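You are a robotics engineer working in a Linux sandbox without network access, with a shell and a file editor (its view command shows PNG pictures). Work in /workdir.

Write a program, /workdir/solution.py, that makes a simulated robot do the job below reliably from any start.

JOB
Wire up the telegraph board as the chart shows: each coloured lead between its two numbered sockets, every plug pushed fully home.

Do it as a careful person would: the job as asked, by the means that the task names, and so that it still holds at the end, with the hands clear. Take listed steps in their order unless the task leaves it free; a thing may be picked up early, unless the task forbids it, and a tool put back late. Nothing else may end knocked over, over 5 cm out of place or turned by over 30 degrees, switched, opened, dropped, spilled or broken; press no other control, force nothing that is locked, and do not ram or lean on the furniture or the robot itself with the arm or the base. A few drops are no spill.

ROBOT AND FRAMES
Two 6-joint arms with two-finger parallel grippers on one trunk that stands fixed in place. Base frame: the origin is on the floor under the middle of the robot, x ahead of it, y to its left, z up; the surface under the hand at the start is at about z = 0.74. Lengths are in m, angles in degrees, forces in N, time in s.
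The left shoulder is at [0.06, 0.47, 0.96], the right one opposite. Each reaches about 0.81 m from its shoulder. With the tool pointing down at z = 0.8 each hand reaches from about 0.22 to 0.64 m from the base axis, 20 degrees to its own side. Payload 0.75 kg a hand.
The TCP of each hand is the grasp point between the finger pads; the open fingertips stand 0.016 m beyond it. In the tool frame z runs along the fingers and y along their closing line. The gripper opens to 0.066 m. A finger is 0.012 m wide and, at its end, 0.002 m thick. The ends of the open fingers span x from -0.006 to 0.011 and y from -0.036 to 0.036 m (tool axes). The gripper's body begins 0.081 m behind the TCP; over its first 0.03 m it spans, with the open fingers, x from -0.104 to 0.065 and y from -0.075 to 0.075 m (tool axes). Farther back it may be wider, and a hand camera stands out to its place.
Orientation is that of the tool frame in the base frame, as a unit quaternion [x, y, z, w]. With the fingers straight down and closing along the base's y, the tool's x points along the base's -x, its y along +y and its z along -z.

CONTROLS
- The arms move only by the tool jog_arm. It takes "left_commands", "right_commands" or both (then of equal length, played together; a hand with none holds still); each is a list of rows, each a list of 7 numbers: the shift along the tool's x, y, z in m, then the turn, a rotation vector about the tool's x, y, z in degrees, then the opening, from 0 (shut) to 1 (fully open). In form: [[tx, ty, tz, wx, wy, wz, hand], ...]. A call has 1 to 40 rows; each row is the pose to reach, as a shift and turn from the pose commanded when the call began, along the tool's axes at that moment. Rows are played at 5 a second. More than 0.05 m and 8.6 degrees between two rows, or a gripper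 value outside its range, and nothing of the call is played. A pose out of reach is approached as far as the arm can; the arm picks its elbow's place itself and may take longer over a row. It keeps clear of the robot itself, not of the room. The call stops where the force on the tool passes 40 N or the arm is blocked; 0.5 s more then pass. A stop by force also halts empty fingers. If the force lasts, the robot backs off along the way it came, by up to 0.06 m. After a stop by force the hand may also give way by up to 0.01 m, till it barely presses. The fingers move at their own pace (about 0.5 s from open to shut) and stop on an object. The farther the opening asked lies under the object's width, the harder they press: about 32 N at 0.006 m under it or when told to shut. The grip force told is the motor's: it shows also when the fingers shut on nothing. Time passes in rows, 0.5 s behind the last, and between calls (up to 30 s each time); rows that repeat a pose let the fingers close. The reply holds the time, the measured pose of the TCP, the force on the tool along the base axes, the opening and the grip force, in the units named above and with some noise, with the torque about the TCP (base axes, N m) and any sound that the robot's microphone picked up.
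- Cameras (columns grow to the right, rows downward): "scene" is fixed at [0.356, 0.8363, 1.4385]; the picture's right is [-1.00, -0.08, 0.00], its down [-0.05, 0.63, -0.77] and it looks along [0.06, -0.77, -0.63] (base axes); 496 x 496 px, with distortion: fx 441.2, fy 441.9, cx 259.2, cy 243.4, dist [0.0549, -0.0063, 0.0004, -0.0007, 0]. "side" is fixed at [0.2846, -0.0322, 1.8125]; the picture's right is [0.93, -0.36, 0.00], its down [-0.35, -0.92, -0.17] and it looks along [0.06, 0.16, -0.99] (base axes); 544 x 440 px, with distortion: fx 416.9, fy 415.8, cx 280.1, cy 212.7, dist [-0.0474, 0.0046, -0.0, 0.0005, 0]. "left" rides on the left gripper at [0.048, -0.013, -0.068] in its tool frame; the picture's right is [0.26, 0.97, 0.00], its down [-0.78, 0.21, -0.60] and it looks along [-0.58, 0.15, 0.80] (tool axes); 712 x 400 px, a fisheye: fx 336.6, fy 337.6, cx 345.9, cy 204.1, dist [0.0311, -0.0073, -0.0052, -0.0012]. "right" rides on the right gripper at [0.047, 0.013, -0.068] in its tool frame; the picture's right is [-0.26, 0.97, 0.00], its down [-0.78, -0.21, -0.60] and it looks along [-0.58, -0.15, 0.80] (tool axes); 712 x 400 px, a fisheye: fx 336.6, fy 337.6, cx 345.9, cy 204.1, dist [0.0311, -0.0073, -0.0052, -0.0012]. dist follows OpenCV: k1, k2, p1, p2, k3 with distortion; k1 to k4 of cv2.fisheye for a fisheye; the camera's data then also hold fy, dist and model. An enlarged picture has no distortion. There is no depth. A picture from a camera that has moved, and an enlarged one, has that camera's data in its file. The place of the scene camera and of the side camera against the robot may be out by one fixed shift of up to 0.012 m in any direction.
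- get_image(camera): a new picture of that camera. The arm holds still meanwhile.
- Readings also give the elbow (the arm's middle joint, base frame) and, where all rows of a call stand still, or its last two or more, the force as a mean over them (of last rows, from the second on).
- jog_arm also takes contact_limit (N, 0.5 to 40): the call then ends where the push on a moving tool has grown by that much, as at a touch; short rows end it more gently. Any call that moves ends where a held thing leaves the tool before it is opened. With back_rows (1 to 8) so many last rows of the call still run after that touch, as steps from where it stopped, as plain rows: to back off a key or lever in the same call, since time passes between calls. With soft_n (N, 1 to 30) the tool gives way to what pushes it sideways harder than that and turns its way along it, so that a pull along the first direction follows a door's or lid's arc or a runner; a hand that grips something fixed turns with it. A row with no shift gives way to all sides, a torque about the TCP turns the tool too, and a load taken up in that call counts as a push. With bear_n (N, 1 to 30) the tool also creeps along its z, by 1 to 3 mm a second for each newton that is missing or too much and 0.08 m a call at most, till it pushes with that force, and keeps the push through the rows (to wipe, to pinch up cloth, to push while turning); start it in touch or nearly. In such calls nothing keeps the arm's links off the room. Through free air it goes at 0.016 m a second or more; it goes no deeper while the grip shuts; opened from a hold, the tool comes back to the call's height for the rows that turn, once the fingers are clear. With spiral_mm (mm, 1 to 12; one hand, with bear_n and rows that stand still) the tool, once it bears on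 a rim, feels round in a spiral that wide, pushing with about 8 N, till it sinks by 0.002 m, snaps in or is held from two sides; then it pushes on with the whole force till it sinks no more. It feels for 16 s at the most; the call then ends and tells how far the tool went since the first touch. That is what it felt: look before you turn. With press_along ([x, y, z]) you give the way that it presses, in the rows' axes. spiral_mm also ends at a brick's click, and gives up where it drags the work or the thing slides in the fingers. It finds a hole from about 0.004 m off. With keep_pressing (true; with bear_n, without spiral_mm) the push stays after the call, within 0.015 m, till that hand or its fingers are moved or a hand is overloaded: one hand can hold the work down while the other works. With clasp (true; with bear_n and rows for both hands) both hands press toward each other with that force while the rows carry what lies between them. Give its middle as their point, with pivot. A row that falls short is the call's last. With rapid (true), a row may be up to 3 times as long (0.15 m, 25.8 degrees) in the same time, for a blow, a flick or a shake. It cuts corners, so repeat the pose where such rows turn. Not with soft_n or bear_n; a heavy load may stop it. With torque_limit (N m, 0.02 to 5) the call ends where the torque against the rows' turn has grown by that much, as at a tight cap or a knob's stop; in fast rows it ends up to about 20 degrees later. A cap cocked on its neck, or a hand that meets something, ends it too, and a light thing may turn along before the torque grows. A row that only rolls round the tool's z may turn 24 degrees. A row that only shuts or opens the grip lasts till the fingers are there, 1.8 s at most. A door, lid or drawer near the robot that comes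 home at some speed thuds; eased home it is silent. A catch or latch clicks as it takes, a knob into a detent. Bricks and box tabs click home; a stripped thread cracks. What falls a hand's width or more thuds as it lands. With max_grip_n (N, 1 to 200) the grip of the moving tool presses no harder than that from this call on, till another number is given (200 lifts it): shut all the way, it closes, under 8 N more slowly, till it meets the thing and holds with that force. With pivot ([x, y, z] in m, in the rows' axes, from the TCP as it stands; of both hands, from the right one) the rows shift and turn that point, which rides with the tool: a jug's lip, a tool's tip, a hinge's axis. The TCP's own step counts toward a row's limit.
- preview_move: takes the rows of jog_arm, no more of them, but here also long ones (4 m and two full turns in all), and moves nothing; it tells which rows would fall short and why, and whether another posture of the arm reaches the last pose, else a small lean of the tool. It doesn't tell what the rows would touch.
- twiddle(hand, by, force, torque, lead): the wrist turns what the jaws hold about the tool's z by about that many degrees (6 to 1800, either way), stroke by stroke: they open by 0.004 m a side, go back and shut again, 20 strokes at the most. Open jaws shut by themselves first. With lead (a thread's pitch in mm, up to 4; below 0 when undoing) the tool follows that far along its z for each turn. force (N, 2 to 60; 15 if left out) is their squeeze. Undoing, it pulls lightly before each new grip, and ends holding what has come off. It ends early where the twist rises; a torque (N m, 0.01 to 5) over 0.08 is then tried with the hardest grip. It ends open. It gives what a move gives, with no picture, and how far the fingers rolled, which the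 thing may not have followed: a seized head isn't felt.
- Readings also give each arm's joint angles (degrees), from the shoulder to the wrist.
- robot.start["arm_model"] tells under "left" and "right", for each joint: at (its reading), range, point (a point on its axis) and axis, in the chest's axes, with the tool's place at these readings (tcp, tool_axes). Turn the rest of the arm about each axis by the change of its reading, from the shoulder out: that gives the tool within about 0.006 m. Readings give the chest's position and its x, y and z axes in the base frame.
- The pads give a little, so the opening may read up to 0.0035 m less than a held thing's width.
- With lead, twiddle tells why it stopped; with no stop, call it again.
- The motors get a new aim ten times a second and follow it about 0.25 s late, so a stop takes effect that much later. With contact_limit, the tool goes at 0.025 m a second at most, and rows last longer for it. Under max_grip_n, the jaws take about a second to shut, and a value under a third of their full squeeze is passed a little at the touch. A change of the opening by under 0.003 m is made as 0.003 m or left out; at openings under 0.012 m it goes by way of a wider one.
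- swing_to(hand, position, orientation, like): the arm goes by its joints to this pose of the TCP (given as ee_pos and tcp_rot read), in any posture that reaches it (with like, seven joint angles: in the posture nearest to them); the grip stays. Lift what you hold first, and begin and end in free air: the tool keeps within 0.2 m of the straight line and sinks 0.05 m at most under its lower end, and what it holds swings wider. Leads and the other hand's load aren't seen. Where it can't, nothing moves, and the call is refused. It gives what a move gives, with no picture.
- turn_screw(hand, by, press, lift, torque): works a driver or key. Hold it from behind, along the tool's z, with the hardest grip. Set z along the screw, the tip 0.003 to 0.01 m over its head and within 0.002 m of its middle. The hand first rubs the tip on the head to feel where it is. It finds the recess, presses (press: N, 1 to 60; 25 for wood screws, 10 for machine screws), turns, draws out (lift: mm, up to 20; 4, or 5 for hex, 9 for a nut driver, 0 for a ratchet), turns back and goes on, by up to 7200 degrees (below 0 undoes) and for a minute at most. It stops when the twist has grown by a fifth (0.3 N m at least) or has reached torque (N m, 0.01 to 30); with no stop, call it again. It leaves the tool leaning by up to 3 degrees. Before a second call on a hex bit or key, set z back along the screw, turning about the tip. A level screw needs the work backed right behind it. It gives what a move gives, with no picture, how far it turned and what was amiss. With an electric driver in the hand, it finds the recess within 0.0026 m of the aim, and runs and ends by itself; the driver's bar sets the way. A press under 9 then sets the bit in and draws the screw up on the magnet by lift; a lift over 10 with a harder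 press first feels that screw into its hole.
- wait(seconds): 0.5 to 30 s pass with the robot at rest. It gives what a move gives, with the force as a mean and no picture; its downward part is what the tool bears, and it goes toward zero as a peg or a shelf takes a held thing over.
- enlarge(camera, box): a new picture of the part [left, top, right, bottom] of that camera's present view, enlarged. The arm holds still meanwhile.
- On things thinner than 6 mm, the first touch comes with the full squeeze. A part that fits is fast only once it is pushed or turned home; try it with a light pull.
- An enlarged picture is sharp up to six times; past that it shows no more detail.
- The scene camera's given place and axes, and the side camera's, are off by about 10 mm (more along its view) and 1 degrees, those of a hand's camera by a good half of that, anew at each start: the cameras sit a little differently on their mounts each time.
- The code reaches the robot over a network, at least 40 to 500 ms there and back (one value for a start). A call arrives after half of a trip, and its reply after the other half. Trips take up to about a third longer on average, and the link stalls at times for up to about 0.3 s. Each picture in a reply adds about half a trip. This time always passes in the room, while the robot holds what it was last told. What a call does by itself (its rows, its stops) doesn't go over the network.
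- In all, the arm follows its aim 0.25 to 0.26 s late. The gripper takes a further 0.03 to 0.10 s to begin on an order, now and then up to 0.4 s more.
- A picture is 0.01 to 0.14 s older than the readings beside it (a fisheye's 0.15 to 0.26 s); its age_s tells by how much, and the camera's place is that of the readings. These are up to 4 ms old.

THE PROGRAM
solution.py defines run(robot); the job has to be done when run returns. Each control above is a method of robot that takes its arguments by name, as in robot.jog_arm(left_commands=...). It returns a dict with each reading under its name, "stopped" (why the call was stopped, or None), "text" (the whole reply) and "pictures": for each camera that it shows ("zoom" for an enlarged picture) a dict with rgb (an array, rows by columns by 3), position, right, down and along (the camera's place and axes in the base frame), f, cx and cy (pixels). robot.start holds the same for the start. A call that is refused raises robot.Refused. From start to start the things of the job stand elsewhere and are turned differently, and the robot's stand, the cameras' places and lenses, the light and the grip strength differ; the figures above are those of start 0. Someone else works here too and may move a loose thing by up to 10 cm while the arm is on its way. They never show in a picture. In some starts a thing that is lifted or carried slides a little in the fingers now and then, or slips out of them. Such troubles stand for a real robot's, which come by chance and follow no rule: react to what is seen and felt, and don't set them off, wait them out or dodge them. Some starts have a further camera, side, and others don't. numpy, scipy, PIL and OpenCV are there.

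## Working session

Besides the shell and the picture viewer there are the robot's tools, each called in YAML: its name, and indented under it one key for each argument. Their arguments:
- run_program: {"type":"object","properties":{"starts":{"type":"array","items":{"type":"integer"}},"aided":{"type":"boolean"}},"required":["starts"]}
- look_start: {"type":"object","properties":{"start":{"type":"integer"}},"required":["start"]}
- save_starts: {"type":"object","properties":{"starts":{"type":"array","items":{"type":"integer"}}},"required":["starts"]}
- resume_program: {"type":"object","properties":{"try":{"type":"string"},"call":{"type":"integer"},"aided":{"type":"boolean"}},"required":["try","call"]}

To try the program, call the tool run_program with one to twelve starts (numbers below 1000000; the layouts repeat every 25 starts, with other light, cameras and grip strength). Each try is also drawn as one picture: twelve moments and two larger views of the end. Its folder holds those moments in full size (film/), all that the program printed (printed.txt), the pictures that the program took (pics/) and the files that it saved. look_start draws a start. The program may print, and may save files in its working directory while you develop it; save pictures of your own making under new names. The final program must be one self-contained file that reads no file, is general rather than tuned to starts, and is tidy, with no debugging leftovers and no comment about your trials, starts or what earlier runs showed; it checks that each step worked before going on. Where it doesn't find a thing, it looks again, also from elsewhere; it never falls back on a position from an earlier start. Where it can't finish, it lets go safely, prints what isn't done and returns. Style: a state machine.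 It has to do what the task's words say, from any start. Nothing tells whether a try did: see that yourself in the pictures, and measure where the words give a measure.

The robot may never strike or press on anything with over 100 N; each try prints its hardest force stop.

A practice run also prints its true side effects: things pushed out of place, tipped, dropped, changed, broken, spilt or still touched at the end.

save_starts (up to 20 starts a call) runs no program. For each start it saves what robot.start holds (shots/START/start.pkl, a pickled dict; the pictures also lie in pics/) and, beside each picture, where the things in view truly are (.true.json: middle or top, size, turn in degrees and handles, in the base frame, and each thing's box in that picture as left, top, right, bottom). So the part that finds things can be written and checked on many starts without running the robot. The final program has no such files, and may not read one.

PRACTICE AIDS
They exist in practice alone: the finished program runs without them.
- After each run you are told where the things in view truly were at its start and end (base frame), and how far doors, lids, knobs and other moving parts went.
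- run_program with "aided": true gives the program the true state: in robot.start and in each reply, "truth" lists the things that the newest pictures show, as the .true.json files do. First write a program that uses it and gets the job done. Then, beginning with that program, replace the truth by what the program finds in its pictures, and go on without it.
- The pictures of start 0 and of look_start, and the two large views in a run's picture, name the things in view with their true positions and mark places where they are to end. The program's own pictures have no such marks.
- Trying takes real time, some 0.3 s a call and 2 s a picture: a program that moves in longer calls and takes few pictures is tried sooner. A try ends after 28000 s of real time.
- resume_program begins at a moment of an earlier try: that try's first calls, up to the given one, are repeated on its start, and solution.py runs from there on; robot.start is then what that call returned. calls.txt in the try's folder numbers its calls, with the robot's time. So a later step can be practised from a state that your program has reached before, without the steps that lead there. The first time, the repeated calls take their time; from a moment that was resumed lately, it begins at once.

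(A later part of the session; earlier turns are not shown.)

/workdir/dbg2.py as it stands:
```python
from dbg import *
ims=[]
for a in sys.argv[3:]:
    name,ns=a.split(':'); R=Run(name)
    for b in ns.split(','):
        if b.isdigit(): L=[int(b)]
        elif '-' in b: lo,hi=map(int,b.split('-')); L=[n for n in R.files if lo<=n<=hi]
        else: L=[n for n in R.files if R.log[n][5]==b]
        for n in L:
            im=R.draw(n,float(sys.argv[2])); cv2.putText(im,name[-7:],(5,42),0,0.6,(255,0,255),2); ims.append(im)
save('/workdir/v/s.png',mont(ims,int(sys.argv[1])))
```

run_program:
  starts: [0,1,2,5]

```text
start 0: the program ran to its end; ended at 853 s after 616 calls; force stops 0; side effects: none; picture: runs/020_start0/film.png
truly, at the start (base frame, m): red lead middle [0.334, 0.211, 0.743]; red plug middle [0.415, 0.289, 0.746], turned -61.0 degrees; red plug middle [0.443, 0.241, 0.747], turned -62.0 degrees; blue lead middle [0.285, -0.162, 0.742]; blue plug middle [0.397, -0.15, 0.746], turned -98.0 degrees; blue plug middle [0.39, -0.205, 0.746], turned -98.0 degrees; green lead middle [0.367, 0.169, 0.744]; green plug middle [0.479, 0.151, 0.746], turned -114.0 degrees; green plug middle [0.456, 0.1, 0.746], turned -113.0 degrees; yellow lead middle [0.24, 0.386, 0.734]; yellow plug middle [0.352, 0.402, 0.747], turned -97.0 degrees; yellow plug middle [0.345, 0.347, 0.747], turned -96.0 degrees; white lead middle [0.352, -0.05, 0.743]; white plug middle [0.463, -0.032, 0.746], turned -95.0 degrees; white plug middle [0.458, -0.088, 0.746], turned -95.0 degrees
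truly, at the end (base frame, m): red lead middle [0.438, 0.203, 0.753]; red plug middle [0.532, 0.344, 0.776], turned -89.0 degrees; red plug middle [0.488, 0.134, 0.748], turned -37.0 degrees; blue lead middle [0.432, -0.037, 0.755]; blue plug middle [0.532, 0.074, 0.776], turned -90.0 degrees; blue plug middle [0.531, -0.144, 0.776], turned -90.0 degrees; green lead middle [0.438, -0.051, 0.75]; green plug middle [0.498, 0.116, 0.746], turned -60.0 degrees; green plug middle [0.532, -0.196, 0.776], turned -91.0 degrees; yellow lead middle [0.447, 0.095, 0.772]; yellow plug middle [0.531, -0.009, 0.776], turned -91.0 degrees; yellow plug middle [0.531, 0.209, 0.776], turned -90.0 degrees; white lead middle [0.424, 0.328, 0.755]; white plug middle [0.532, 0.396, 0.776], turned -90.0 degrees; white plug middle [0.531, 0.261, 0.776], turned -90.0 degrees
[191] pick_up: something is in the fingers' way
[202] pick_up: something is in the fingers' way
[213] pick_up: something is in the fingers' way
[227] pick_up: something is in the fingers' way
[238] pick_up: something is in the fingers' way
[249] pick_up: something is in the fingers' way
[260] pick_up: something is in the fingers' way
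[271] pick_up: something is in the fingers' way
[282] pick_up: something is in the fingers' way
[293] pick_up: something is in the fingers' way
[502] pick_up: something is in the fingers' way
[510] pick_up: something is in the fingers' way
[519] pick_up: something is in the fingers' way
[528] pick_up: something is in the fingers' way
[540] pick_up: something is in the fingers' way
[549] pick_up: something is in the fingers' way
[558] pick_up: something is in the fingers' way
[570] pick_up: something is in the fingers' way
[579] pick_up: something is in the fingers' way
[588] pick_up: something is in the fingers' way
[597] pick_up: something is in the fingers' way
[616] Not done: the red plug is not home in socket 5.
[616] Not done: the green plug is not home in socket 8.

start 1: the program ran to its end; ended at 624 s after 507 calls; force stops 0; side effects: none; picture: runs/020_start1/film.png
truly, at the start (base frame, m): red lead middle [0.328, 0.242, 0.743]; red plug middle [0.432, 0.286, 0.746], turned -82.0 degrees; red plug middle [0.44, 0.23, 0.746], turned -82.0 degrees; blue lead middle [0.388, -0.189, 0.743]; blue plug middle [0.498, -0.159, 0.746], turned -89.0 degrees; blue plug middle [0.499, -0.215, 0.746], turned -89.0 degrees; green lead middle [0.337, 0.103, 0.743]; green plug middle [0.45, 0.096, 0.746], turned -108.0 degrees; green plug middle [0.433, 0.042, 0.746], turned -108.0 degrees; yellow lead middle [0.391, 0.336, 0.743]; yellow plug middle [0.5, 0.36, 0.746], turned -88.0 degrees; yellow plug middle [0.502, 0.304, 0.746], turned -88.0 degrees; white lead middle [0.367, -0.011, 0.743]; white plug middle [0.48, -0.013, 0.746], turned -105.0 degrees; white plug middle [0.465, -0.067, 0.746], turned -105.0 degrees
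truly, at the end (base frame, m): red lead middle [0.431, 0.234, 0.757]; red plug middle [0.531, 0.344, 0.776], turned -90.0 degrees; red plug middle [0.531, 0.126, 0.776], turned -90.0 degrees; blue lead middle [0.486, -0.019, 0.776]; blue plug middle [0.532, 0.074, 0.776], turned -89.0 degrees; blue plug middle [0.531, -0.144, 0.776], turned -90.0 degrees; green lead middle [0.479, -0.068, 0.757]; green plug middle [0.531, -0.061, 0.776], turned -90.0 degrees; green plug middle [0.532, -0.196, 0.776], turned -91.0 degrees; yellow lead middle [0.433, 0.104, 0.755]; yellow plug middle [0.531, 0.209, 0.776], turned -90.0 degrees; yellow plug middle [0.532, -0.009, 0.776], turned -90.0 degrees; white lead middle [0.425, 0.322, 0.753]; white plug middle [0.531, 0.396, 0.776], turned -90.0 degrees; white plug middle [0.531, 0.261, 0.776], turned -90.0 degrees
[369] insert: the plug does not sit in the fingers as it should

start 2: the program ran to its end; ended at 790 s after 540 calls; force stops 0; side effects: none; picture: runs/020_start2/film.png
truly, at the start (base frame, m): red lead middle [0.388, 0.266, 0.743]; red plug middle [0.492, 0.31, 0.746], turned -81.0 degrees; red plug middle [0.5, 0.255, 0.746], turned -81.0 degrees; blue lead middle [0.374, -0.238, 0.744]; blue plug middle [0.471, -0.179, 0.747], turned -74.0 degrees; blue plug middle [0.489, -0.233, 0.746], turned -73.0 degrees; green lead middle [0.379, 0.126, 0.743]; green plug middle [0.492, 0.119, 0.746], turned -108.0 degrees; green plug middle [0.476, 0.066, 0.746], turned -108.0 degrees; yellow lead middle [0.238, 0.385, 0.732]; yellow plug middle [0.35, 0.385, 0.747], turned -104.0 degrees; yellow plug middle [0.336, 0.332, 0.746], turned -104.0 degrees; white lead middle [0.382, -0.138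, 0.743]; white plug middle [0.469, -0.067, 0.746], turned -65.0 degrees; white plug middle [0.493, -0.118, 0.746], turned -65.0 degrees
truly, at the end (base frame, m): red lead middle [0.456, 0.248, 0.763]; red plug middle [0.532, 0.126, 0.776], turned -91.0 degrees; red plug middle [0.53, 0.344, 0.776], turned -90.0 degrees; blue lead middle [0.472, -0.032, 0.773]; blue plug middle [0.532, 0.074, 0.776], turned -91.0 degrees; blue plug middle [0.531, -0.144, 0.776], turned -91.0 degrees; green lead middle [0.446, -0.089, 0.754]; green plug middle [0.532, -0.061, 0.776], turned -90.0 degrees; green plug middle [0.532, -0.196, 0.776], turned -91.0 degrees; yellow lead middle [0.449, 0.095, 0.771]; yellow plug middle [0.531, -0.009, 0.776], turned -90.0 degrees; yellow plug middle [0.531, 0.209, 0.776], turned -90.0 degrees; white lead middle [0.426, 0.335, 0.753]; white plug middle [0.531, 0.396, 0.776], turned -90.0 degrees; white plug middle [0.532, 0.261, 0.776], turned -90.0 degrees
[304] pick_up: the fingers shut to 13.0 mm, which is not a plug
[480] pick_up: something is in the fingers' way

start 5: the program ran to its end; ended at 723 s after 572 calls; force stops 0; side effects: none; picture: runs/020_start5/film.png
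truly, at the start (base frame, m): red lead middle [0.334, 0.288, 0.743]; red plug middle [0.446, 0.281, 0.747], turned -110.0 degrees; red plug middle [0.429, 0.226, 0.746], turned -108.0 degrees; blue lead middle [0.371, -0.225, 0.743]; blue plug middle [0.468, -0.166, 0.746], turned -73.0 degrees; blue plug middle [0.484, -0.22, 0.746], turned -73.0 degrees; green lead middle [0.364, 0.172, 0.744]; green plug middle [0.479, 0.188, 0.746], turned -96.0 degrees; green plug middle [0.468, 0.13, 0.747], turned -96.0 degrees; yellow lead middle [0.36, 0.368, 0.744]; yellow plug middle [0.46, 0.423, 0.746], turned -76.0 degrees; yellow plug middle [0.473, 0.369, 0.746], turned -76.0 degrees; white lead middle [0.38, 0.083, 0.743]; white plug middle [0.491, 0.061, 0.746], turned -116.0 degrees; white plug middle [0.467, 0.01, 0.746], turned -116.0 degrees
truly, at the end (base frame, m): red lead middle [0.458, 0.253, 0.762]; red plug middle [0.531, 0.126, 0.776], turned -90.0 degrees; red plug middle [0.531, 0.344, 0.776], turned -89.0 degrees; blue lead middle [0.464, -0.02, 0.777]; blue plug middle [0.532, 0.074, 0.776], turned -90.0 degrees; blue plug middle [0.532, -0.144, 0.776], turned -90.0 degrees; green lead middle [0.454, -0.079, 0.756]; green plug middle [0.531, -0.061, 0.776], turned -90.0 degrees; green plug middle [0.531, -0.196, 0.776], turned -91.0 degrees; yellow lead middle [0.46, 0.129, 0.755]; yellow plug middle [0.532, 0.209, 0.776], turned -90.0 degrees; yellow plug middle [0.531, -0.009, 0.776], turned -90.0 degrees; white lead middle [0.482, 0.265, 0.769]; white plug middle [0.532, 0.396, 0.776], turned -89.0 degrees; white plug middle [0.532, 0.261, 0.776], turned -90.0 degrees
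[267] lay_down: something is in the fingers' way
[482] insert: the plug does not sit in the fingers as it should
```

```bash
cd /workdir; for s in 0 1; do echo == $s; cut -c1-200 runs/020_start$s/out.txt | grep -v "recover$" | awk 'NR<=200' | sed -e 's/  */ /g'; done
```

```text
== 0
[42] face [540. 99.5 778.3] -0.08
[49] pick_up white left (22, -10, 0) [457. -32. 748.] h-5 -> 1 cost 1.7
[56] grasp w 0.0118 32.3 off [ 3.7 -0. 13.8] plug dz 1.5 open 28.1
[60] measure [ 4.7 13.9] p21.8 -> [ 5.5 13.9] p22.2 ag 0.89/1 ring [-0. 0.1 0.1] tip [-20.3 -0.9 1.2]
[73] push 1 aim [0. 0.] IN snap n 7 5 entry [-1.7 -0.2 -0.6] idle 7.0 3.7/12 6.8/7 8.1/12 8.5/18 11.4/19 13.6/18
[76] gap 1 -0.4 [0.1 0.2] ag [0.91, 0.91, 0.76] ring [-0. -0.2 0.3]
[78] pick_up white left (22, 0, 0) [411. 104. 748.] h-88 -> 3 cost 0.0
[87] grasp w 0.0118 31.8 off [ 4. 0.4 11.8] plug dz 0.5 open 27.8
[91] measure [ 4.8 11.7] p21.9 -> [10.7 9.9] p18.6 ag 0.87/1 ring [0. 0.2 0.4] tip [-24.7 -0.6 2.8]
[106] push 3 aim [0. 0.] IN snap n 10 4 entry [0.2 0.2 1. ] idle 7.0 6.2/10 8.3/6 9.7/12 10.9/15 12.6/21
[109] gap 3 1.1 [-0.3 0. ] ag [0.91, 0.91, 0.68] ring [-0. -0.1 0.1]
[113] pick_up green left (22, 0, 0) [451. 106. 748.] h-30 -> [405. -0. 748.] h-0 cost 0.3
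[124] grasp w 0.0118 31.4 off [ 6.6 1.5 11.4] plug dz -0.5 open 27.8
[125] lay_down green left (22, 0, 0) [451. 106. 748.] h-30 -> [405. -0. 748.] h-0 cost 0.3
[141] pick_up green right (22, 5, 0) [403. -0. 748.] h-26 -> 10 cost 0.7
[155] grasp w 0.012 32.2 off [ 4.3 -2.4 13.9] plug dz -1.0 open 27.8
[160] measure [ 4.4 14. ] p22.9 -> [ 5. 12.5] p23.8 ag 0.74/6 ring [0. 0.2 0.1] tip [-19.9 1.7 2.8]
[174] push 10 aim [0. 0.] IN snap n 8 5 entry [-1.9 0.1 0.3] idle 7.0 4.9/12 5.7/9 8.7/12 10.0/18 10.9/20 15.3/12
[177] gap 10 -0.0 [-0.6 -0.3] ag [0.85, 0.82, 0.47] ring None
[184] pick_up green left (18, 0, 0) [470. 122. 748.] h67 -> [365. -0. 748.] h-0 cost 1.3
[191] !! pick_up: something is in the fingers' way
[196] pick_up green left (18, 0, 0) [470. 121. 748.] h66 -> [365. -0. 748.] h-0 cost 1.3
[202] !! pick_up: something is in the fingers' way
[207] pick_up green left (18, 0, 0) [470. 120. 748.] h67 -> [365. -0. 748.] h-0 cost 1.3
[213] !! pick_up: something is in the fingers' way
[218] pick_up green left (18, 0, 0) [472. 120. 748.] h67 -> [365. -0. 748.] h-0 cost 1.4
[227] !! pick_up: something is in the fingers' way
[232] pick_up green left (18, 0, 0) [472. 120. 748.] h67 -> [365. -0. 748.] h-0 cost 1.4
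[238] !! pick_up: something is in the fingers' way
[243] pick_up green left (18, 0, 0) [473. 118. 748.] h64 -> [365. -0. 748.] h-0 cost 1.3
[249] !! pick_up: something is in the fingers' way
[254] pick_up green left (18, 0, 0) [474. 118. 748.] h64 -> [365. -0. 748.] h-0 cost 1.3
[260] !! pick_up: something is in the fingers' way
[265] pick_up green left (18, 0, 0) [474. 118. 748.] h64 -> [365. -0. 748.] h-0 cost 1.4
[271] !! pick_up: something is in the fingers' way
[276] pick_up green left (18, 0, 0) [475. 118. 748.] h64 -> [365. -0. 748.] h-0 cost 1.4
[282] !! pick_up: something is in the fingers' way
[287] pick_up green left (18, 0, 0) [476. 117. 748.] h63 -> [365. -0. 748.] h-0 cost 1.4
[293] !! pick_up: something is in the fingers' way
[297] pick_up blue right (22, 0, 0) [ 384. -205. 748.] h-8 -> 9 cost 0.0
[305] grasp w 0.0118 31.7 off [ 3.9 0.3 11.5] plug dz -0.0 open 27.8
[309] measure [ 4.1 11. ] p21.9 -> [ 3.8 11. ] p22.6 ag 0.75/6 ring [-0. 0.1 -0.1] tip [-18.2 2.3 -0.7]
[323] push 9 aim [0. 0.] IN snap n 7 6 entry [-1.2 0. 0.3] idle 7.0 4.3/15 4.7/12 6.9/14 8.3/14 9.4/18 12.6/16 13.4/20
[326] gap 9 1.2 [-0.2 0.3] ag [0.84, 0.86, 0.85] ring None
[330] pick_up blue right (22, 0, 0) [ 414. -141. 748.] h-17 -> [365. -20. 748.] h-0 cost 0.7
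[338] grasp w 0.0118 32.1 off [ 2.8 -0.5 11.9] plug dz 0.2 open 27.8
[339] lay_down blue right (22, 0, 0) [ 414. -141. 748.] h-17 -> [365. -20. 748.] h-0 cost 0.7
[350] pick_up blue left (22, -10, 0) [373. -20. 747.] h46 -> 6 cost 2.2
[364] grasp w 0.012 32.2 off [ 1.9 0.5 15.4] plug dz -0.5 open 28.3
[369] measure [ 1.6 15.5] p22.4 -> [ 0.6 16.1] p22.5 ag 0.72/6 ring [ 0. -0.1 0.1] tip [-18.5 1.4 0.3]
[386] push 6 aim [0. 0.] IN snap n 8 8 entry [-1.3 -1.1 0.1] idle 8.0 5.0/11 5.9/12 9.0/13 10.3/16 11.1/27 11.9/16 12.1/28 12.2/21 16.4/15
[389] gap 6 -0.6 [ 0.3 -0.5] ag [0.86, 0.86, 0.46] ring [-0. 0. 0.5]
[395] pick_up yellow left (22, 10, 0) [339. 348. 748.] h-6 -> 4 cost 1.2
[402] grasp w 0.012 32.0 off [ 1.2 0.5 15.8] plug dz 0.5 open 27.8
[406] measure [ 1.9 15.5] p22.3 -> [ 2. 13.9] p24.0 ag 0.73/6 ring [ 0. -0.7 0.6] tip [-18.7 -0.7 0.5]
[418] push 4 aim [0. 0.] IN snap n 6 5 entry [-0.3 0.4 -0.3] idle 6.0 2.6/11 4.5/8 6.1/12 7.5/12 8.8/12 11.8/17
[421] gap 4 None None ag [0.55, 0.55, 0.41] ring None
[423] pick_up yellow left (35, 0, 0) [356. 391. 748.] h79 -> 7 cost 1.6
[431] grasp w 0.0118 32.3 off [ 3.7 -0.3 11.3] plug dz 0.6 open 27.6
[435] measure [ 3.7 11.4] p35.5 -> [ 2.7 13.8] p33.4 ag 0.65/6 ring [ 0. -0.2 0.1] tip [-17. -1. -1.2]
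[449] push 7 aim [0. 0.] IN snap n 7 6 entry [-1.1 0.2 0.3] idle 7.0 4.6/14 5.9/5 6.8/12 9.1/16 10.0/19 12.0/22 14.0/15
[452] gap 7 1.4 [-1.3 -0.2] ag [0.63, 0.61, 0.63] ring [-0. 0.1 0.1]
[454] pick_up red left (22, 0, 0) [409. 274. 748.] h78 -> 2 cost 0.0
[466] grasp w 0.0118 32.2 off [ 3.9 0.1 12. ] plug dz -0.3 open 27.4
[470] measure [ 3.8 12.1] p22.6 -> [ 4.5 11. ] p23.0 ag 0.79/1 ring [ 0. -0.1 0.2] tip [-19.2 -0.2 1.9]
[485] push 2 aim [0. 0.] IN snap n 7 7 entry [-1.4 0.3 0.8] idle 7.0 3.9/12 5.8/10 6.8/12 8.7/13 8.8/18 10.1/20 12.9/16 14.4/19
[488] gap 2 0.1 [0.7 0.6] ag [0.86, 0.86, 0.48] ring [-0. 0. 0.4]
[492] pick_up red left (22, 0, 0) [476. 131. 748.] h62 -> 5 cost 0.2
[502] !! pick_up: something is in the fingers' way
[505] pick_up red left (22, 0, 0) [477. 131. 748.] h61 -> 5 cost 0.2
[510] !! pick_up: something is in the fingers' way
[513] pick_up red left (22, 0, 0) [476. 130. 748.] h61 -> 5 cost 0.2
[519] !! pick_up: something is in the fingers' way
[522] pick_up red left (22, 0, 0) [478. 132. 748.] h62 -> 5 cost 0.2
[528] !! pick_up: something is in the fingers' way
[531] pick_up red left (22, 0, 0) [477. 132. 748.] h62 -> 5 cost 0.2
[540] !! pick_up: something is in the fingers' way
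[543] pick_up red left (22, 0, 0) [478. 132. 748.] h62 -> 5 cost 0.2
[549] !! pick_up: something is in the fingers' way
[552] pick_up red left (18, 0, 0) [477. 132. 748.] h62 -> 5 cost 0.2
[558] !! pick_up: something is in the fingers' way
[561] pick_up red left (22, 0, 0) [478. 132. 748.] h62 -> 5 cost 0.2
[570] !! pick_up: something is in the fingers' way
[573] pick_up red left (22, -5, 0) [485. 128. 748.] h57 -> 5 cost 0.6
[579] !! pick_up: something is in the fingers' way
[582] pick_up red left (22, -5, 0) [485. 128. 748.] h56 -> 5 cost 0.6
[588] !! pick_up: something is in the fingers' way
[591] pick_up red left (22, -5, 0) [486. 129. 748.] h57 -> 5 cost 0.6
[597] !! pick_up: something is in the fingers' way
[598] inspect
[600] gap 1 -0.1 [0.3 0. ] ag [0.9, 0.9, 0.71] ring [-0. -0.1 0.3]
[602] gap 2 -0.2 [ 1.2 -0.1] ag [0.85, 0.85, 0.47] ring [-0. -0. 0.4]
[604] gap 3 1.0 [-0.1 0. ] ag [0.91, 0.9, 0.73] ring [-0. -0.1 0.1]
[606] gap 4 None None ag [0.55, 0.55, 0.4] ring None
[608] gap 6 1.7 [-1.3 -1.1] ag [0.74, 0.74, 0.74] ring None
[610] gap 7 0.9 [-1. -0.2] ag [0.64, 0.64, 0.54] ring [-0. 0.2 0.3]
[613] gap 9 0.9 [-0.5 -0. ] ag [0.83, 0.83, 0.84] ring [-0. -0.1 0.5]
[615] gap 10 -0.2 [-0.9 -0.4] ag [0.8, 0.82, 0.46] ring [-0. -0.1 0.4]
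[615] finish
[616] !! Not done: the red plug is not home in socket 5.
[616] !! Not done: the green plug is not home in socket 8.
[616] cpu 112.553518711 home [1, 2, 3, 4, 6, 7, 9, 10] t 853.3
== 1
[42] face [543.4 99.6 776.9] -0.11
[49] pick_up white left (28, 0, 0) [478. -12. 747.] h-16 -> 1 cost 0.9
[56] grasp w 0.0118 32.9 off [ 3.7 -1. 11.4] plug dz 0.6 open 27.9
[60] measure [ 4.5 11. ] p28.5 -> [5.4 9.8] p27.2 ag 0.78/1 ring None tip [-21.6 -2.1 1.1]
[69] push 1 aim [0. 0.] JAM SILENT n 5 3 entry [-1.7 -0.2 -2.3] idle 6.0 -2.1/13 -2.1/13 -1.9/20 -1.7/23
[71] measure [5.4 9.8] p27.2 -> [ 4.8 11.6] p27.1 ag 0.82/2 ring None tip [-17.7 -0.4 -0.1]
[84] push 1 aim [0. 0.] IN snap n 5 7 entry [-0.4 -0.1 -0.8] idle 6.0 -0.4/11 0.1/13 3.4/13 3.8/14 7.1/17 8.5/20 10.3/19 12.9/18
[87] gap 1 0.4 [-1. -0.6] ag [0.82, 0.83, 0.74] ring None
[89] pick_up white left (22, 0, 0) [388. 73. 747.] h-100 -> 3 cost 0.0
[98] grasp w 0.0118 32.7 off [ 4.1 0. 11.2] plug dz 0.3 open 27.9
[102] measure [ 4.9 10.9] p22.4 -> [5.2 9.5] p24.4 ag 0.85/1 ring None tip [-19.5 0.5 -0.2]
[117] push 3 aim [0. 0.] IN snap n 7 7 entry [ 0.7 0.7 -0.4] idle 6.0 0.9/15 3.5/8 4.5/10 6.8/12 7.5/17 8.8/20 13.0/12 14.4/14
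[120] gap 3 1.2 [-1.1 -0.4] ag [0.87, 0.88, 0.67] ring None
[124] pick_up green left (22, 0, 0) [436. 78. 746.] h-15 -> [408. -0. 747.] h-0 cost 0.3
[132] grasp w 0.0118 33.3 off [ 4.1 2.6 11.8] plug dz -0.3 open 27.7
[133] lay_down green left (22, 0, 0) [436. 78. 746.] h-15 -> [408. -0. 747.] h-0 cost 0.3
[144] pick_up green right (22, 0, 0) [406. -1. 746.] h-7 -> 10 cost 0.1
[159] grasp w 0.0118 32.6 off [ 4.2 -2.5 12.4] plug dz -0.2 open 28.3
[163] measure [ 4.5 12.3] p22.8 -> [ 4.9 10.8] p22.6 ag 0.73/6 ring [0. 0.6 0.1] tip [-22.2 1.1 4.5]
[178] push 10 aim [0. 0.] IN snap n 8 6 entry [-0.9 -0.6 -0.2] idle 6.0 4.6/12 6.2/11 7.3/11 9.6/18 9.6/17 10.6/18 14.3/13
[181] gap 10 0.5 [ 0.3 -0.1] ag [0.88, 0.88, 0.51] ring None
[183] pick_up green right (35, 0, 0) [444. 61. 747.] h73 -> 8 cost 0.6
[193] grasp w 0.0118 33.1 off [ 5.5 2.3 12.6] plug dz -0.5 open 27.8
[197] measure [ 7.2 11.3] p35.8 -> [6.4 9.6] p36.5 ag 0.69/6 ring [0. 0.7 0.5] tip [-19.1 -0.2 1.6]
[211] push 8 aim [0. 0.] IN snap n 7 6 entry [0.5 0.8 0.9] idle 5.0 2.6/11 6.5/8 7.5/10 9.4/12 10.7/17 13.2/16 14.3/19
[214] gap 8 1.3 [ 0.6 -0.4] ag [0.79, 0.78, 0.78] ring [-0. -0.6 -0. ]
[216] pick_up blue right (28, 0, 0) [ 495. -216. 746.] h2 -> 9 cost 0.2
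[224] grasp w 0.0118 33.0 off [ 3.6 -1.7 11.6] plug dz 0.5 open 28.1
[228] measure [ 3.9 11.5] p28.4 -> [ 4.1 10.9] p29.1 ag 0.76/1 ring [0. 0.8 0. ] tip [-17.3 -2.3 -1. ]
[243] push 9 aim [0. 0.] IN snap n 7 7 entry [-0.9 -1.1 0.6] idle 5.0 3.5/11 4.4/10 6.5/9 7.4/10 8.8/18 9.8/20 12.5/23 13.4/22
[246] gap 9 -0.3 [-0.6 -0.1] ag [0.83, 0.83, 0.83] ring [-0. -0.8 0.1]
[250] pick_up blue right (28, 0, 0) [ 493. -158. 746.] h-2 -> [408. -0. 747.] h-0 cost 1.1
[258] grasp w 0.012 33.5 off [ 3.6 -1.1 11.9] plug dz 0.5 open 27.9
[259] lay_down blue right (28, 0, 0) [ 493. -158. 746.] h-2 -> [408. -0. 747.] h-0 cost 1.1
[275] pick_up blue left (28, 0, 0) [414. -26. 747.] h-16 -> 6 cost 0.2
[288] grasp w 0.0118 33.3 off [ 6.4 3.4 13.8] plug dz -0.3 open 27.6
[293] measure [ 5.7 14.2] p28.8 -> [ 3.2 13.9] p29.6 ag 0.73/6 ring None tip [-18.5 -0.1 2.3]
[307] push 6 aim [0. 0.] IN snap n 7 6 entry [-1.4 -0.4 0.6] idle 7.0 5.1/10 6.0/10 8.0/12 10.2/15 11.0/18 12.7/18 15.1/19
[310] gap 6 -0.3 [-0.6 -0.2] ag [0.86, 0.86, 0.48] ring None
[318] pick_up yellow left (35, 0, 0) [500. 303. 746.] h2 -> 7 cost 1.9
[326] grasp w 0.0118 33.6 off [ 3.4 1.4 11.9] plug dz 1.0 open 27.9
[330] measure [ 5.6 11. ] p35.1 -> [ 4.7 10.6] p33.0 ag 0.76/1 ring None tip [-17.5 1.7 3.8]
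[347] push 7 aim [0. 0.] IN snap n 8 8 entry [-0.9 0.5 -0. ] idle 6.0 1.2/15 1.3/14 6.2/5 6.9/12 8.0/13 10.4/10 10.9/18 11.2/19 13.9/21
[350] gap 7 -0.6 [-1.1 0.1] ag [0.52, 0.55, 0.43] ring None
[352] pick_up yellow left (22, 0, 0) [442. 268. 747.] h73 -> 4 cost 0.0
[365] grasp w 0.0118 33.2 off [ 3.9 -2. 12.1] plug dz -0.1 open 21.5
[369] !! insert: the plug does not sit in the fingers as it should
[372] lay_down yellow left (22, 0, 0) [456. 208. 812.] h-0 -> [469. 200. 747.] h-0 cost 0.2
[382] pick_up yellow left (22, 0, 0) [468. 198. 747.] h48 -> 4 cost 0.0
[396] grasp w 0.0118 32.8 off [ 3. 0.9 12.5] plug dz -0.1 open 27.9
[400] measure [ 2.9 12.6] p22.0 -> [ 3.3 10.7] p23.1 ag 0.75/6 ring None tip [-21.4 -3. 3.3]
[414] push 4 aim [0. 0.] IN snap n 7 6 entry [-1.6 -0.1 0.5] idle 8.0 1.8/11 4.5/12 5.8/7 6.8/14 8.6/17 9.3/22 13.5/13
[417] gap 4 0.2 [-0.7 -0.3] ag [0.57, 0.56, 0.4] ring None
[419] pick_up red left (22, 0, 0) [438. 226. 746.] h5 -> 5 cost 0.0
[427] grasp w 0.0118 32.8 off [ 3.4 1.2 11.7] plug dz 0.4 open 27.7
[432] measure [ 4.6 11.1] p22.1 -> [ 3.8 11.1] p22.3 ag 0.76/2 ring None tip [-18. 1. 0.9]
[445] push 5 aim [0. 0.] IN snap n 7 5 entry [-1.4 -0.9 -0.1] idle 7.0 4.9/12 8.6/5 8.9/10 10.5/16 11.5/14 13.1/16
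[448] gap 5 1.9 [-1.9 -0.5] ag [0.68, 0.69, 0.71] ring None
[450] pick_up red left (22, 0, 0) [444. 245. 746.] h34 -> 2 cost 0.0
[462] grasp w 0.0118 32.7 off [-2.4 -0.5 14.2] plug dz 0.2 open 19.5
[466] measure [-1.5 14. ] p22.7 -> [-5. 14.1] p20.1 ag 0.72/6 ring None tip [-17.1 -0.7 4.6]
[482] push 2 aim [0. 0.] IN snap n 5 10 entry [-0.3 -0.6 -0.9] idle 6.0 0.6/11 0.9/11 7.0/9 7.4/18 8.4/20 9.8/20 9.9/27 10.0/27 10.1/22 12.4/22 13.4/26
[485] gap 2 -0.0 [-0.6 -0.5] ag [0.84, 0.84, 0.42] ring None
[485] inspect
[487] gap 1 0.7 [-1. -0.5] ag [0.86, 0.86, 0.74] ring None
[489] gap 2 -0.2 [-0.3 -0.4] ag [0.86, 0.86, 0.45] ring None
[491] gap 3 0.9 [-0.4 0.1] ag [0.91, 0.9, 0.71] ring None
[493] gap 4 0.7 [-0. -0.3] ag [0.62, 0.6, 0.43] ring None
[495] gap 5 1.1 [-0.5 -0.3] ag [0.84, 0.84, 0.45] ring [-0. 0.2 0.5]
[497] gap 6 -0.1 [ 1.1 -0.1] ag [0.86, 0.86, 0.49] ring [-0. 0.1 0.4]
[499] gap 7 -3.9 [-0.8 -0.3] ag [0.59, 0.59, 0.44] ring [-0. 0.3 0.4]
[502] gap 8 None None ag [0.54, 0.54, 0.54] ring [-0. -0.4 0.2]
[504] gap 9 0.1 [-0.3 0.3] ag [0.85, 0.85, 0.86] ring [-0. -0.9 0.2]
[506] gap 10 -0.3 [ 0.2 -0.4] ag [0.84, 0.84, 0.44] ring None
[506] finish
[507] cpu 69.931267995 home [1, 2, 3, 4, 5, 6, 7, 8, 9, 10] t 624.2
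```

```bash
cd /workdir; for s in 2 5; do echo == $s; cut -c1-200 runs/020_start$s/out.txt | grep -v "recover$" | sed -e 's/  */ /g' | awk '/inspect/{f=1} !f || /cpu|None None/' | grep -v "^\[[0-9]*\] grasp w 0.01[12][0-9]* [0-9.]* off \[ *[3-5]\.[0-9]* *-*[01]\." | cut -c1-170; done; python3 dbg2.py 4 0.6 020_start0:184-191,492-502,421 020_start1:369,499,502
```

```text
== 2
[42] face [538.9 102.4 774.9] 0.42
[52] pick_up white right (22, 0, 0) [464. -69. 744.] h26 -> [405. 1. 745.] h0 cost 0.4
[60] lay_down white right (22, 0, 0) [464. -69. 744.] h26 -> [405. 1. 745.] h0 cost 0.4
[75] pick_up white left (18, 0, 0) [404. 4. 745.] h13 -> 1 cost 0.3
[86] grasp w 0.0118 33.3 off [ 2.7 -0.9 11.5] plug dz 1.1 open 27.8
[91] measure [ 3.3 11.1] p17.7 -> [ 2.9 10.7] p18.1 ag 0.86/1 ring [ 0. -0.3 -0.1] tip [-17.2 -1. -0.8]
[105] push 1 aim [0. 0.] IN snap n 7 6 entry [-0.9 -0.3 0.2] idle 6.0 4.7/11 6.4/7 8.3/12 8.5/12 9.0/16 11.2/18 12.5/19
[108] gap 1 0.8 [-0.1 -0.2] ag [0.86, 0.86, 0.59] ring [-0. 0.1 0.3]
[110] pick_up white left (22, 0, 0) [412. 77. 744.] h-89 -> 3 cost 0.0
[122] measure [ 4.6 10.7] p21.9 -> [ 4.2 10.5] p22.6 ag 0.79/1 ring [-0. 0.1 0. ] tip [-20.6 -0.9 0.9]
[135] push 3 aim [0. 0.] IN snap n 7 5 entry [ 0.4 -1.1 0.1] idle 6.0 4.0/12 4.7/8 6.5/10 8.0/11 9.0/16 14.0/13
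[138] gap 3 -0.2 [0.4 0.3] ag [0.89, 0.89, 0.64] ring [-0. -0.1 0.2]
[142] pick_up green left (22, 0, 0) [467. 75. 744.] h-29 -> [405. 1. 745.] h0 cost 0.3
[152] grasp w 0.0118 33.2 off [ 6.1 1.7 11.8] plug dz -0.3 open 27.8
[153] lay_down green left (22, 0, 0) [467. 75. 744.] h-29 -> [405. 1. 745.] h0 cost 0.3
[167] pick_up green right (22, 0, 0) [407. -1. 744.] h-18 -> 10 cost 0.4
[181] grasp w 0.0118 32.8 off [ 2.9 -0.2 12.8] plug dz -0.6 open 28.1
[185] measure [ 3.5 12.7] p22.3 -> [ 3.2 11.6] p22.5 ag 0.71/6 ring [-0. -0.4 0. ] tip [-20.6 2. 0.9]
[199] push 10 aim [0. 0.] IN snap n 7 6 entry [0.4 0.6 0.1] idle 7.0 4.3/13 6.3/7 7.4/11 9.1/17 10.6/18 12.0/18 13.8/19
[202] gap 10 -0.4 [-0.2 -0.5] ag [0.86, 0.86, 0.43] ring [-0. 0.1 0. ]
[204] pick_up green right (35, 0, 0) [470. 61. 745.] h66 -> 8 cost 1.0
[219] measure [ 6.5 11. ] p35.4 -> [6.2 9.8] p36.4 ag 0.66/6 ring [ 0. -0.2 0.1] tip [-21.6 -0.1 1.7]
[238] push 8 aim [0. 0.] IN SILENT n 7 11 entry [-1.2 -0.5 -0.4] idle 4.0 -1.2/7 1.4/9 1.3/11 3.0/12 3.9/14 4.9/16 7.8/12 9.4/16 9.8/19 10.4/24 10.5/20 10.9/29
[241] gap 8 2.0 [-0.2 -1.2] ag [0.83, 0.84, 0.83] ring [-0. -0.1 -0. ]
[252] push 8 aim [0. 0.] IN snap n 0 3 entry [11.5 0.6 -0.3] idle 12.0 11.5/12 11.8/16 14.3/18
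[255] gap 8 -0.4 [-1. -0.5] ag [0.86, 0.86, 0.85] ring [-0. 0. 0.1]
[257] pick_up blue right (28, -5, 0) [ 484. -233. 744.] h17 -> 9 cost 1.1
[268] measure [ 4.7 12.7] p27.9 -> [ 4.5 12.3] p28.6 ag 0.77/1 ring [-0. -0.2 0.2] tip [-18.4 -1. -1.6]
[284] push 9 aim [0. 0.] IN snap n 7 8 entry [-1.2 0.9 -0.5] idle 6.0 2.7/10 3.8/11 7.3/15 7.9/8 8.2/15 9.5/19 10.0/27 10.3/23 13.0/26
[287] gap 9 -0.2 [-0.7 -0.6] ag [0.86, 0.86, 0.44] ring [-0. -0.1 -0.1]
[291] pick_up blue right (22, 0, 0) [ 464. -175. 744.] h2 -> [405. 1. 745.] h0 cost 0.7
[304] !! pick_up: the fingers shut to 13.0 mm, which is not a plug
[310] pick_up blue right (22, 0, 0) [ 467. -180. 744.] h-5 -> [405. 1. 745.] h0 cost 0.7
[321] grasp w 0.0118 33.0 off [ 6.3 -3.4 11.5] plug dz 0.8 open 28.1
[322] lay_down blue right (22, 0, 0) [ 467. -180. 744.] h-5 -> [405. 1. 745.] h0 cost 0.7
[334] pick_up blue left (22, 0, 0) [409. 3. 744.] h11 -> 6 cost 0.3
[352] measure [ 4.8 11.6] p22.3 -> [ 5. 10.4] p23.4 ag 0.74/6 ring [-0. 0. 0.1] tip [-20.4 0.4 0.4]
[365] push 6 aim [0. 0.] IN snap n 7 5 entry [ 0.9 0.6 -0. ] idle 7.0 3.8/12 5.1/7 6.4/12 8.6/16 9.9/18 14.4/17
[368] gap 6 -0.0 [0.7 0. ] ag [0.86, 0.86, 0.44] ring [-0. -0.1 -0.1]
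[374] pick_up yellow left (22, 10, 0) [326. 336. 744.] h-14 -> 4 cost 1.5
[382] grasp w 0.0118 33.2 off [-3.2 1.9 17.9] plug dz 0.6 open 27.3
[389] measure [-3.6 17.1] p22.2 -> [-5. 17.2] p20.4 ag 0.67/6 ring [-0. -0. 0.1] tip [-18.3 1.4 0.8]
[403] push 4 aim [0. 0.] IN snap n 8 5 entry [ 0.2 -0.9 0. ] idle 5.0 4.4/8 5.2/9 9.0/12 10.0/14 10.7/16 14.7/14
[406] gap 4 0.3 [ 0.1 -0.4] ag [0.6, 0.6, 0.44] ring [-0. -0.1 0.2]
[408] pick_up yellow left (35, 0, 0) [352. 378. 744.] h79 -> 7 cost 1.5
[415] grasp w 0.0118 33.0 off [ 2.9 0.7 12.5] plug dz 1.0 open 27.9
[419] measure [ 2.8 12.2] p35.0 -> [ 3.4 11.9] p35.0 ag 0.61/6 ring [ 0. -0. 0.3] tip [-19. -2.9 0.3]
[434] push 7 aim [0. 0.] IN snap n 8 6 entry [-1.5 -0.7 -0.2] idle 6.0 3.2/10 4.5/6 5.9/10 8.4/14 9.3/18 11.9/12 12.9/17
[437] gap 7 0.2 [-0.8 -0.6] ag [0.64, 0.64, 0.52] ring [-0. -0. 0.]
[439] pick_up red left (28, 0, 0) [484. 311. 744.] h9 -> 5 cost 0.3
[450] measure [ 4.7 11.6] p28.1 -> [ 5.1 10.7] p28.9 ag 0.78/1 ring [-0. -0.2 -0. ] tip [-20.9 0. 0. ]
[467] push 5 aim [0. 0.] IN snap n 9 7 entry [ 0.4 -0.9 2. ] idle 4.0 2.8/7 3.9/7 6.1/10 8.0/11 9.3/16 9.8/16 11.9/15 14.7/18
[470] gap 5 -0.0 [ 0.1 -0.2] ag [0.86, 0.85, 0.48] ring [-0. 0.1 0.1]
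[472] pick_up red left (28, 0, 0) [488. 246. 744.] h35 -> 2 cost 0.3
[480] !! pick_up: something is in the fingers' way
[483] pick_up red left (28, 0, 0) [488. 246. 744.] h36 -> 2 cost 0.3
[500] measure [ 4.7 11.2] p28.1 -> [ 3.9 11.1] p28.7 ag 0.77/1 ring [0. 0. 0.1] tip [-18.5 -0.9 -0.5]
[515] push 2 aim [0. 0.] IN snap n 7 7 entry [-0.9 -0.6 0.8] idle 5.0 3.7/10 4.7/8 5.5/11 7.4/11 8.5/15 12.4/12 13.0/19 13.1/22
[518] gap 2 0.8 [-0. -0.9] ag [0.85, 0.85, 0.85] ring [-0. -0.2 0.1]
[540] cpu 73.305416103 home [1, 2, 3, 4, 5, 6, 7, 8, 9, 10] t 789.8
== 5
[42] face [540.4 100. 773.5] 0.11
[47] pick_up white left (28, 0, 0) [486. 63. 743.] h-26 -> 1 cost 0.5
[54] grasp w 0.0121 28.0 off [ 2.8 0.8 11.6] plug dz 1.3 open 28.1
[58] measure [ 3.1 11.4] p27.7 -> [ 4.1 10.8] p28.4 ag 0.86/1 ring [0. 0.3 0.3] tip [-21.6 -1. -0.3]
[77] push 1 aim [0. 0.] IN snap n 7 11 entry [ 0.7 -0.5 0.3] idle 7.0 3.1/12 3.3/9 3.7/14 6.9/17 7.6/18 10.2/18 11.0/22 11.2/21 11.6/24 11.6/23 11.5/30 15.4/26
[80] gap 1 -0.7 [ 0.7 -0.8] ag [0.86, 0.86, 0.7] ring [-0. -0.2 0.2]
[82] pick_up white left (22, 0, 0) [429. 158. 743.] h-64 -> 3 cost 0.0
[93] measure [ 4.9 11.2] p22.0 -> [5.9 9.3] p23.7 ag 0.83/1 ring [-0. 0.1 0.2] tip [-20.3 1.3 -0.8]
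[109] push 3 aim [0. 0.] IN snap n 9 6 entry [0. 0.3 0.2] idle 6.0 3.8/14 4.5/11 6.7/12 7.7/15 8.2/19 10.1/23 14.0/17
[112] gap 3 -0.3 [ 0.5 -0.2] ag [0.89, 0.89, 0.61] ring [-0. -0. 0.2]
[116] pick_up green left (22, 0, 0) [436. 178. 743.] h7 -> [406. -0. 743.] h0 cost 0.6
[128] grasp w 0.0117 28.1 off [ 5.1 2. 11.9] plug dz -0.0 open 19.1
[129] lay_down green left (22, 0, 0) [436. 178. 743.] h7 -> [406. -0. 743.] h0 cost 0.6
[144] pick_up green right (22, 5, 0) [409. -2. 743.] h-27 -> 10 cost 0.8
[163] measure [ 4.6 13.5] p22.6 -> [ 4.2 13. ] p20.7 ag 0.73/6 ring [-0. -0.2 0.4] tip [-19.3 -2.5 1.3]
[178] push 10 aim [0. 0.] IN snap n 9 5 entry [-1.6 -0. -0.4] idle 7.0 4.5/9 5.3/11 8.8/13 10.3/15 12.7/17 13.3/15
[181] gap 10 1.2 [-0.4 -0.6] ag [0.83, 0.84, 0.53] ring None
[183] pick_up green right (28, 0, 0) [433. -31. 743.] h45 -> 8 cost 0.2
[194] measure [ 6.8 11.6] p28.2 -> [7.6 9.6] p28.6 ag 0.77/1 ring [-0. -0.2 0.1] tip [-22.6 -1.2 1.5]
[207] push 8 aim [0. 0.] IN snap n 7 5 entry [-0.6 0. -0.1] idle 7.0 4.2/10 6.8/6 7.1/7 8.6/9 9.9/13 13.3/8
[210] gap 8 1.8 [ 1. -0.3] ag [0.84, 0.84, 0.84] ring None
[212] pick_up blue right (22, -5, 0) [ 479. -222. 743.] h17 -> 9 cost 0.6
[224] measure [ 3.9 12.4] p22.1 -> [ 3.7 11.8] p23.1 ag 0.76/1 ring [-0. -0.1 0.4] tip [-18.3 -0.6 1.4]
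[238] push 9 aim [0. 0.] IN snap n 7 6 entry [-0. 1.1 -0.5] idle 6.0 4.0/11 6.5/2 7.5/10 9.3/14 10.8/17 11.1/14 13.5/16
[241] gap 9 0.7 [ 1.9 -0.5] ag [0.72, 0.73, 0.72] ring None
[245] pick_up blue right (22, 0, 0) [ 463. -167. 743.] h15 -> [406. -0. 743.] h0 cost 0.7
[259] grasp w 0.0121 27.8 off [-3.5 -2.8 15. ] plug dz 0.7 open 22.6
[260] lay_down blue right (22, 0, 0) [ 463. -167. 743.] h15 -> [406. -0. 743.] h0 cost 0.7
[267] !! lay_down: something is in the fingers' way
[269] lay_down blue right (22, 0, 0) [391. 0. 800.] h0 -> [386. -0. 743.] h0 cost 0.3
[287] pick_up blue left (28, 0, 0) [426. -51. 743.] h-43 -> 6 cost 0.2
[301] measure [ 6.3 11.4] p28.4 -> [-0.4 11.1] p25.5 ag 0.76/2 ring [-0. 0.1 0. ] tip [-15.7 1.5 1.4]
[317] push 6 aim [0. 0.] IN snap n 8 7 entry [-1.3 0.1 0.1] idle 8.0 2.9/14 4.5/3 7.7/4 7.9/14 8.5/16 8.9/17 9.5/19 14.3/30
[320] gap 6 -0.4 [ 0.6 -0.4] ag [0.83, 0.83, 0.84] ring [-0. 0. 0.1]
[322] pick_up yellow left (35, 0, 0) [467. 367. 743.] h15 -> 7 cost 1.8
[333] grasp w 0.0121 28.0 off [ 2.3 0.4 12.6] plug dz 1.4 open 28.1
[337] measure [ 5.3 10.8] p35.2 -> [ 4.7 10.6] p35.0 ag 0.72/6 ring [-0. 0.2 -0.2] tip [-17.9 0.8 1.7]
[354] push 7 aim [0. 0.] IN snap n 7 9 entry [-1.2 -0.3 -0.4] idle 6.0 0.5/13 0.5/12 3.6/6 6.7/8 7.6/17 8.2/20 9.2/16 9.7/20 10.0/26 12.7/14
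[357] gap 7 -0.8 [-1.6 -0.5] ag [0.64, 0.64, 0.48] ring [-0. 0.1 0.2]
[359] pick_up yellow left (22, 0, 0) [465. 348. 743.] h92 -> 4 cost 0.0
[370] grasp w 0.0117 28.6 off [ 2.7 0.3 12. ] plug dz 0.6 open 28.1
[377] measure [ 3.4 11.9] p22.0 -> [ 3.9 10.4] p23.5 ag 0.67/6 ring [-0. -2.7 -0.4] tip [-22.2 1.4 -1.2]
[394] push 4 aim [0. 0.] JAM SILENT n 13 3 entry [-0.8 -4.4 1.3] idle 4.0 0.5/12 0.5/18 0.6/18 0.6/19
[399] measure [ 3.9 10.4] p23.5 -> [4.7 9.2] p25.1 ag 0.72/6 ring [-0. 2.8 0.6] tip [-25.1 -8.1 -2.2]
[404] measure [4.7 9.2] p25.1 -> [5. 8.7] p26.2 ag 0.70/6 ring [-0. 0.1 -0. ] tip [-20.3 -0.8 -2.3]
[418] push 4 aim [0. 0.] IN snap n 8 5 entry [ 0.7 -0.5 -0.1] idle 7.0 4.7/10 6.3/11 7.4/14 8.9/18 10.0/19 12.6/17
[421] gap 4 -0.6 [ 1.1 -0.1] ag [0.63, 0.53, 0.51] ring None
[423] pick_up red left (22, 0, 0) [403. 103. 743.] h-98 -> 5 cost 0.0
[435] grasp w 0.0117 28.2 off [ 4.7 -2.1 12.2] plug dz 0.2 open 28.5
[439] measure [ 5.1 12.1] p22.2 -> [ 6.2 10.1] p20.8 ag 0.79/1 ring [-0. 0.5 -0.6] tip [-23.2 -0.7 3.7]
[453] push 5 aim [0. 0.] IN snap n 8 5 entry [-0.3 0.9 0.3] idle 7.0 3.1/12 4.2/11 7.5/11 8.0/17 9.5/21 12.8/11
[456] gap 5 0.4 [ 0.3 -0.2] ag [0.81, 0.81, 0.46] ring [-0. -0.6 0.9]
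[458] pick_up red left (22, 0, 0) [464. 176. 743.] h-22 -> 2 cost 0.0
[482] !! insert: the plug does not sit in the fingers as it should
[485] lay_down red left (22, 0, 0) [454. 342. 808.] h0 -> [427. 312. 743.] h30 cost 0.5
[499] pick_up red left (22, 0, 0) [436. 302. 742.] h63 -> 2 cost 0.0
[512] grasp w 0.0125 28.3 off [ 4.5 2.2 12.8] plug dz -0.4 open 28.1
[516] measure [ 4.6 12.8] p22.8 -> [7.4 7.4] p26.8 ag 0.62/6 ring [-0. 0.2 -0.2] tip [-24.7 -3.5 1.6]
[535] push 2 aim [0. 0.] IN SILENT n 6 12 entry [-1.4 -0.4 1.1] idle 6.0 1.7/10 3.0/8 4.1/11 5.9/15 8.2/17 8.6/22 8.6/21 8.7/27 8.9/24 9.3/23 9.9/28 13.8/27 15.7/32
[538] gap 2 2.6 [-0.7 -1.8] ag [0.85, 0.83, 0.82] ring [-0. 0. 0.4]
[547] push 2 aim [0. 0.] IN snap n 0 1 entry [13.7 -0.1 -0.2] idle 5.0 13.7/5
[550] gap 2 0.6 [ 0.9 -0.5] ag [0.82, 0.84, 0.82] ring [-0. -0.1 0.3]
[572] cpu 69.939824891 home [1, 2, 3, 4, 5, 6, 7, 8, 9, 10] t 723.2
```

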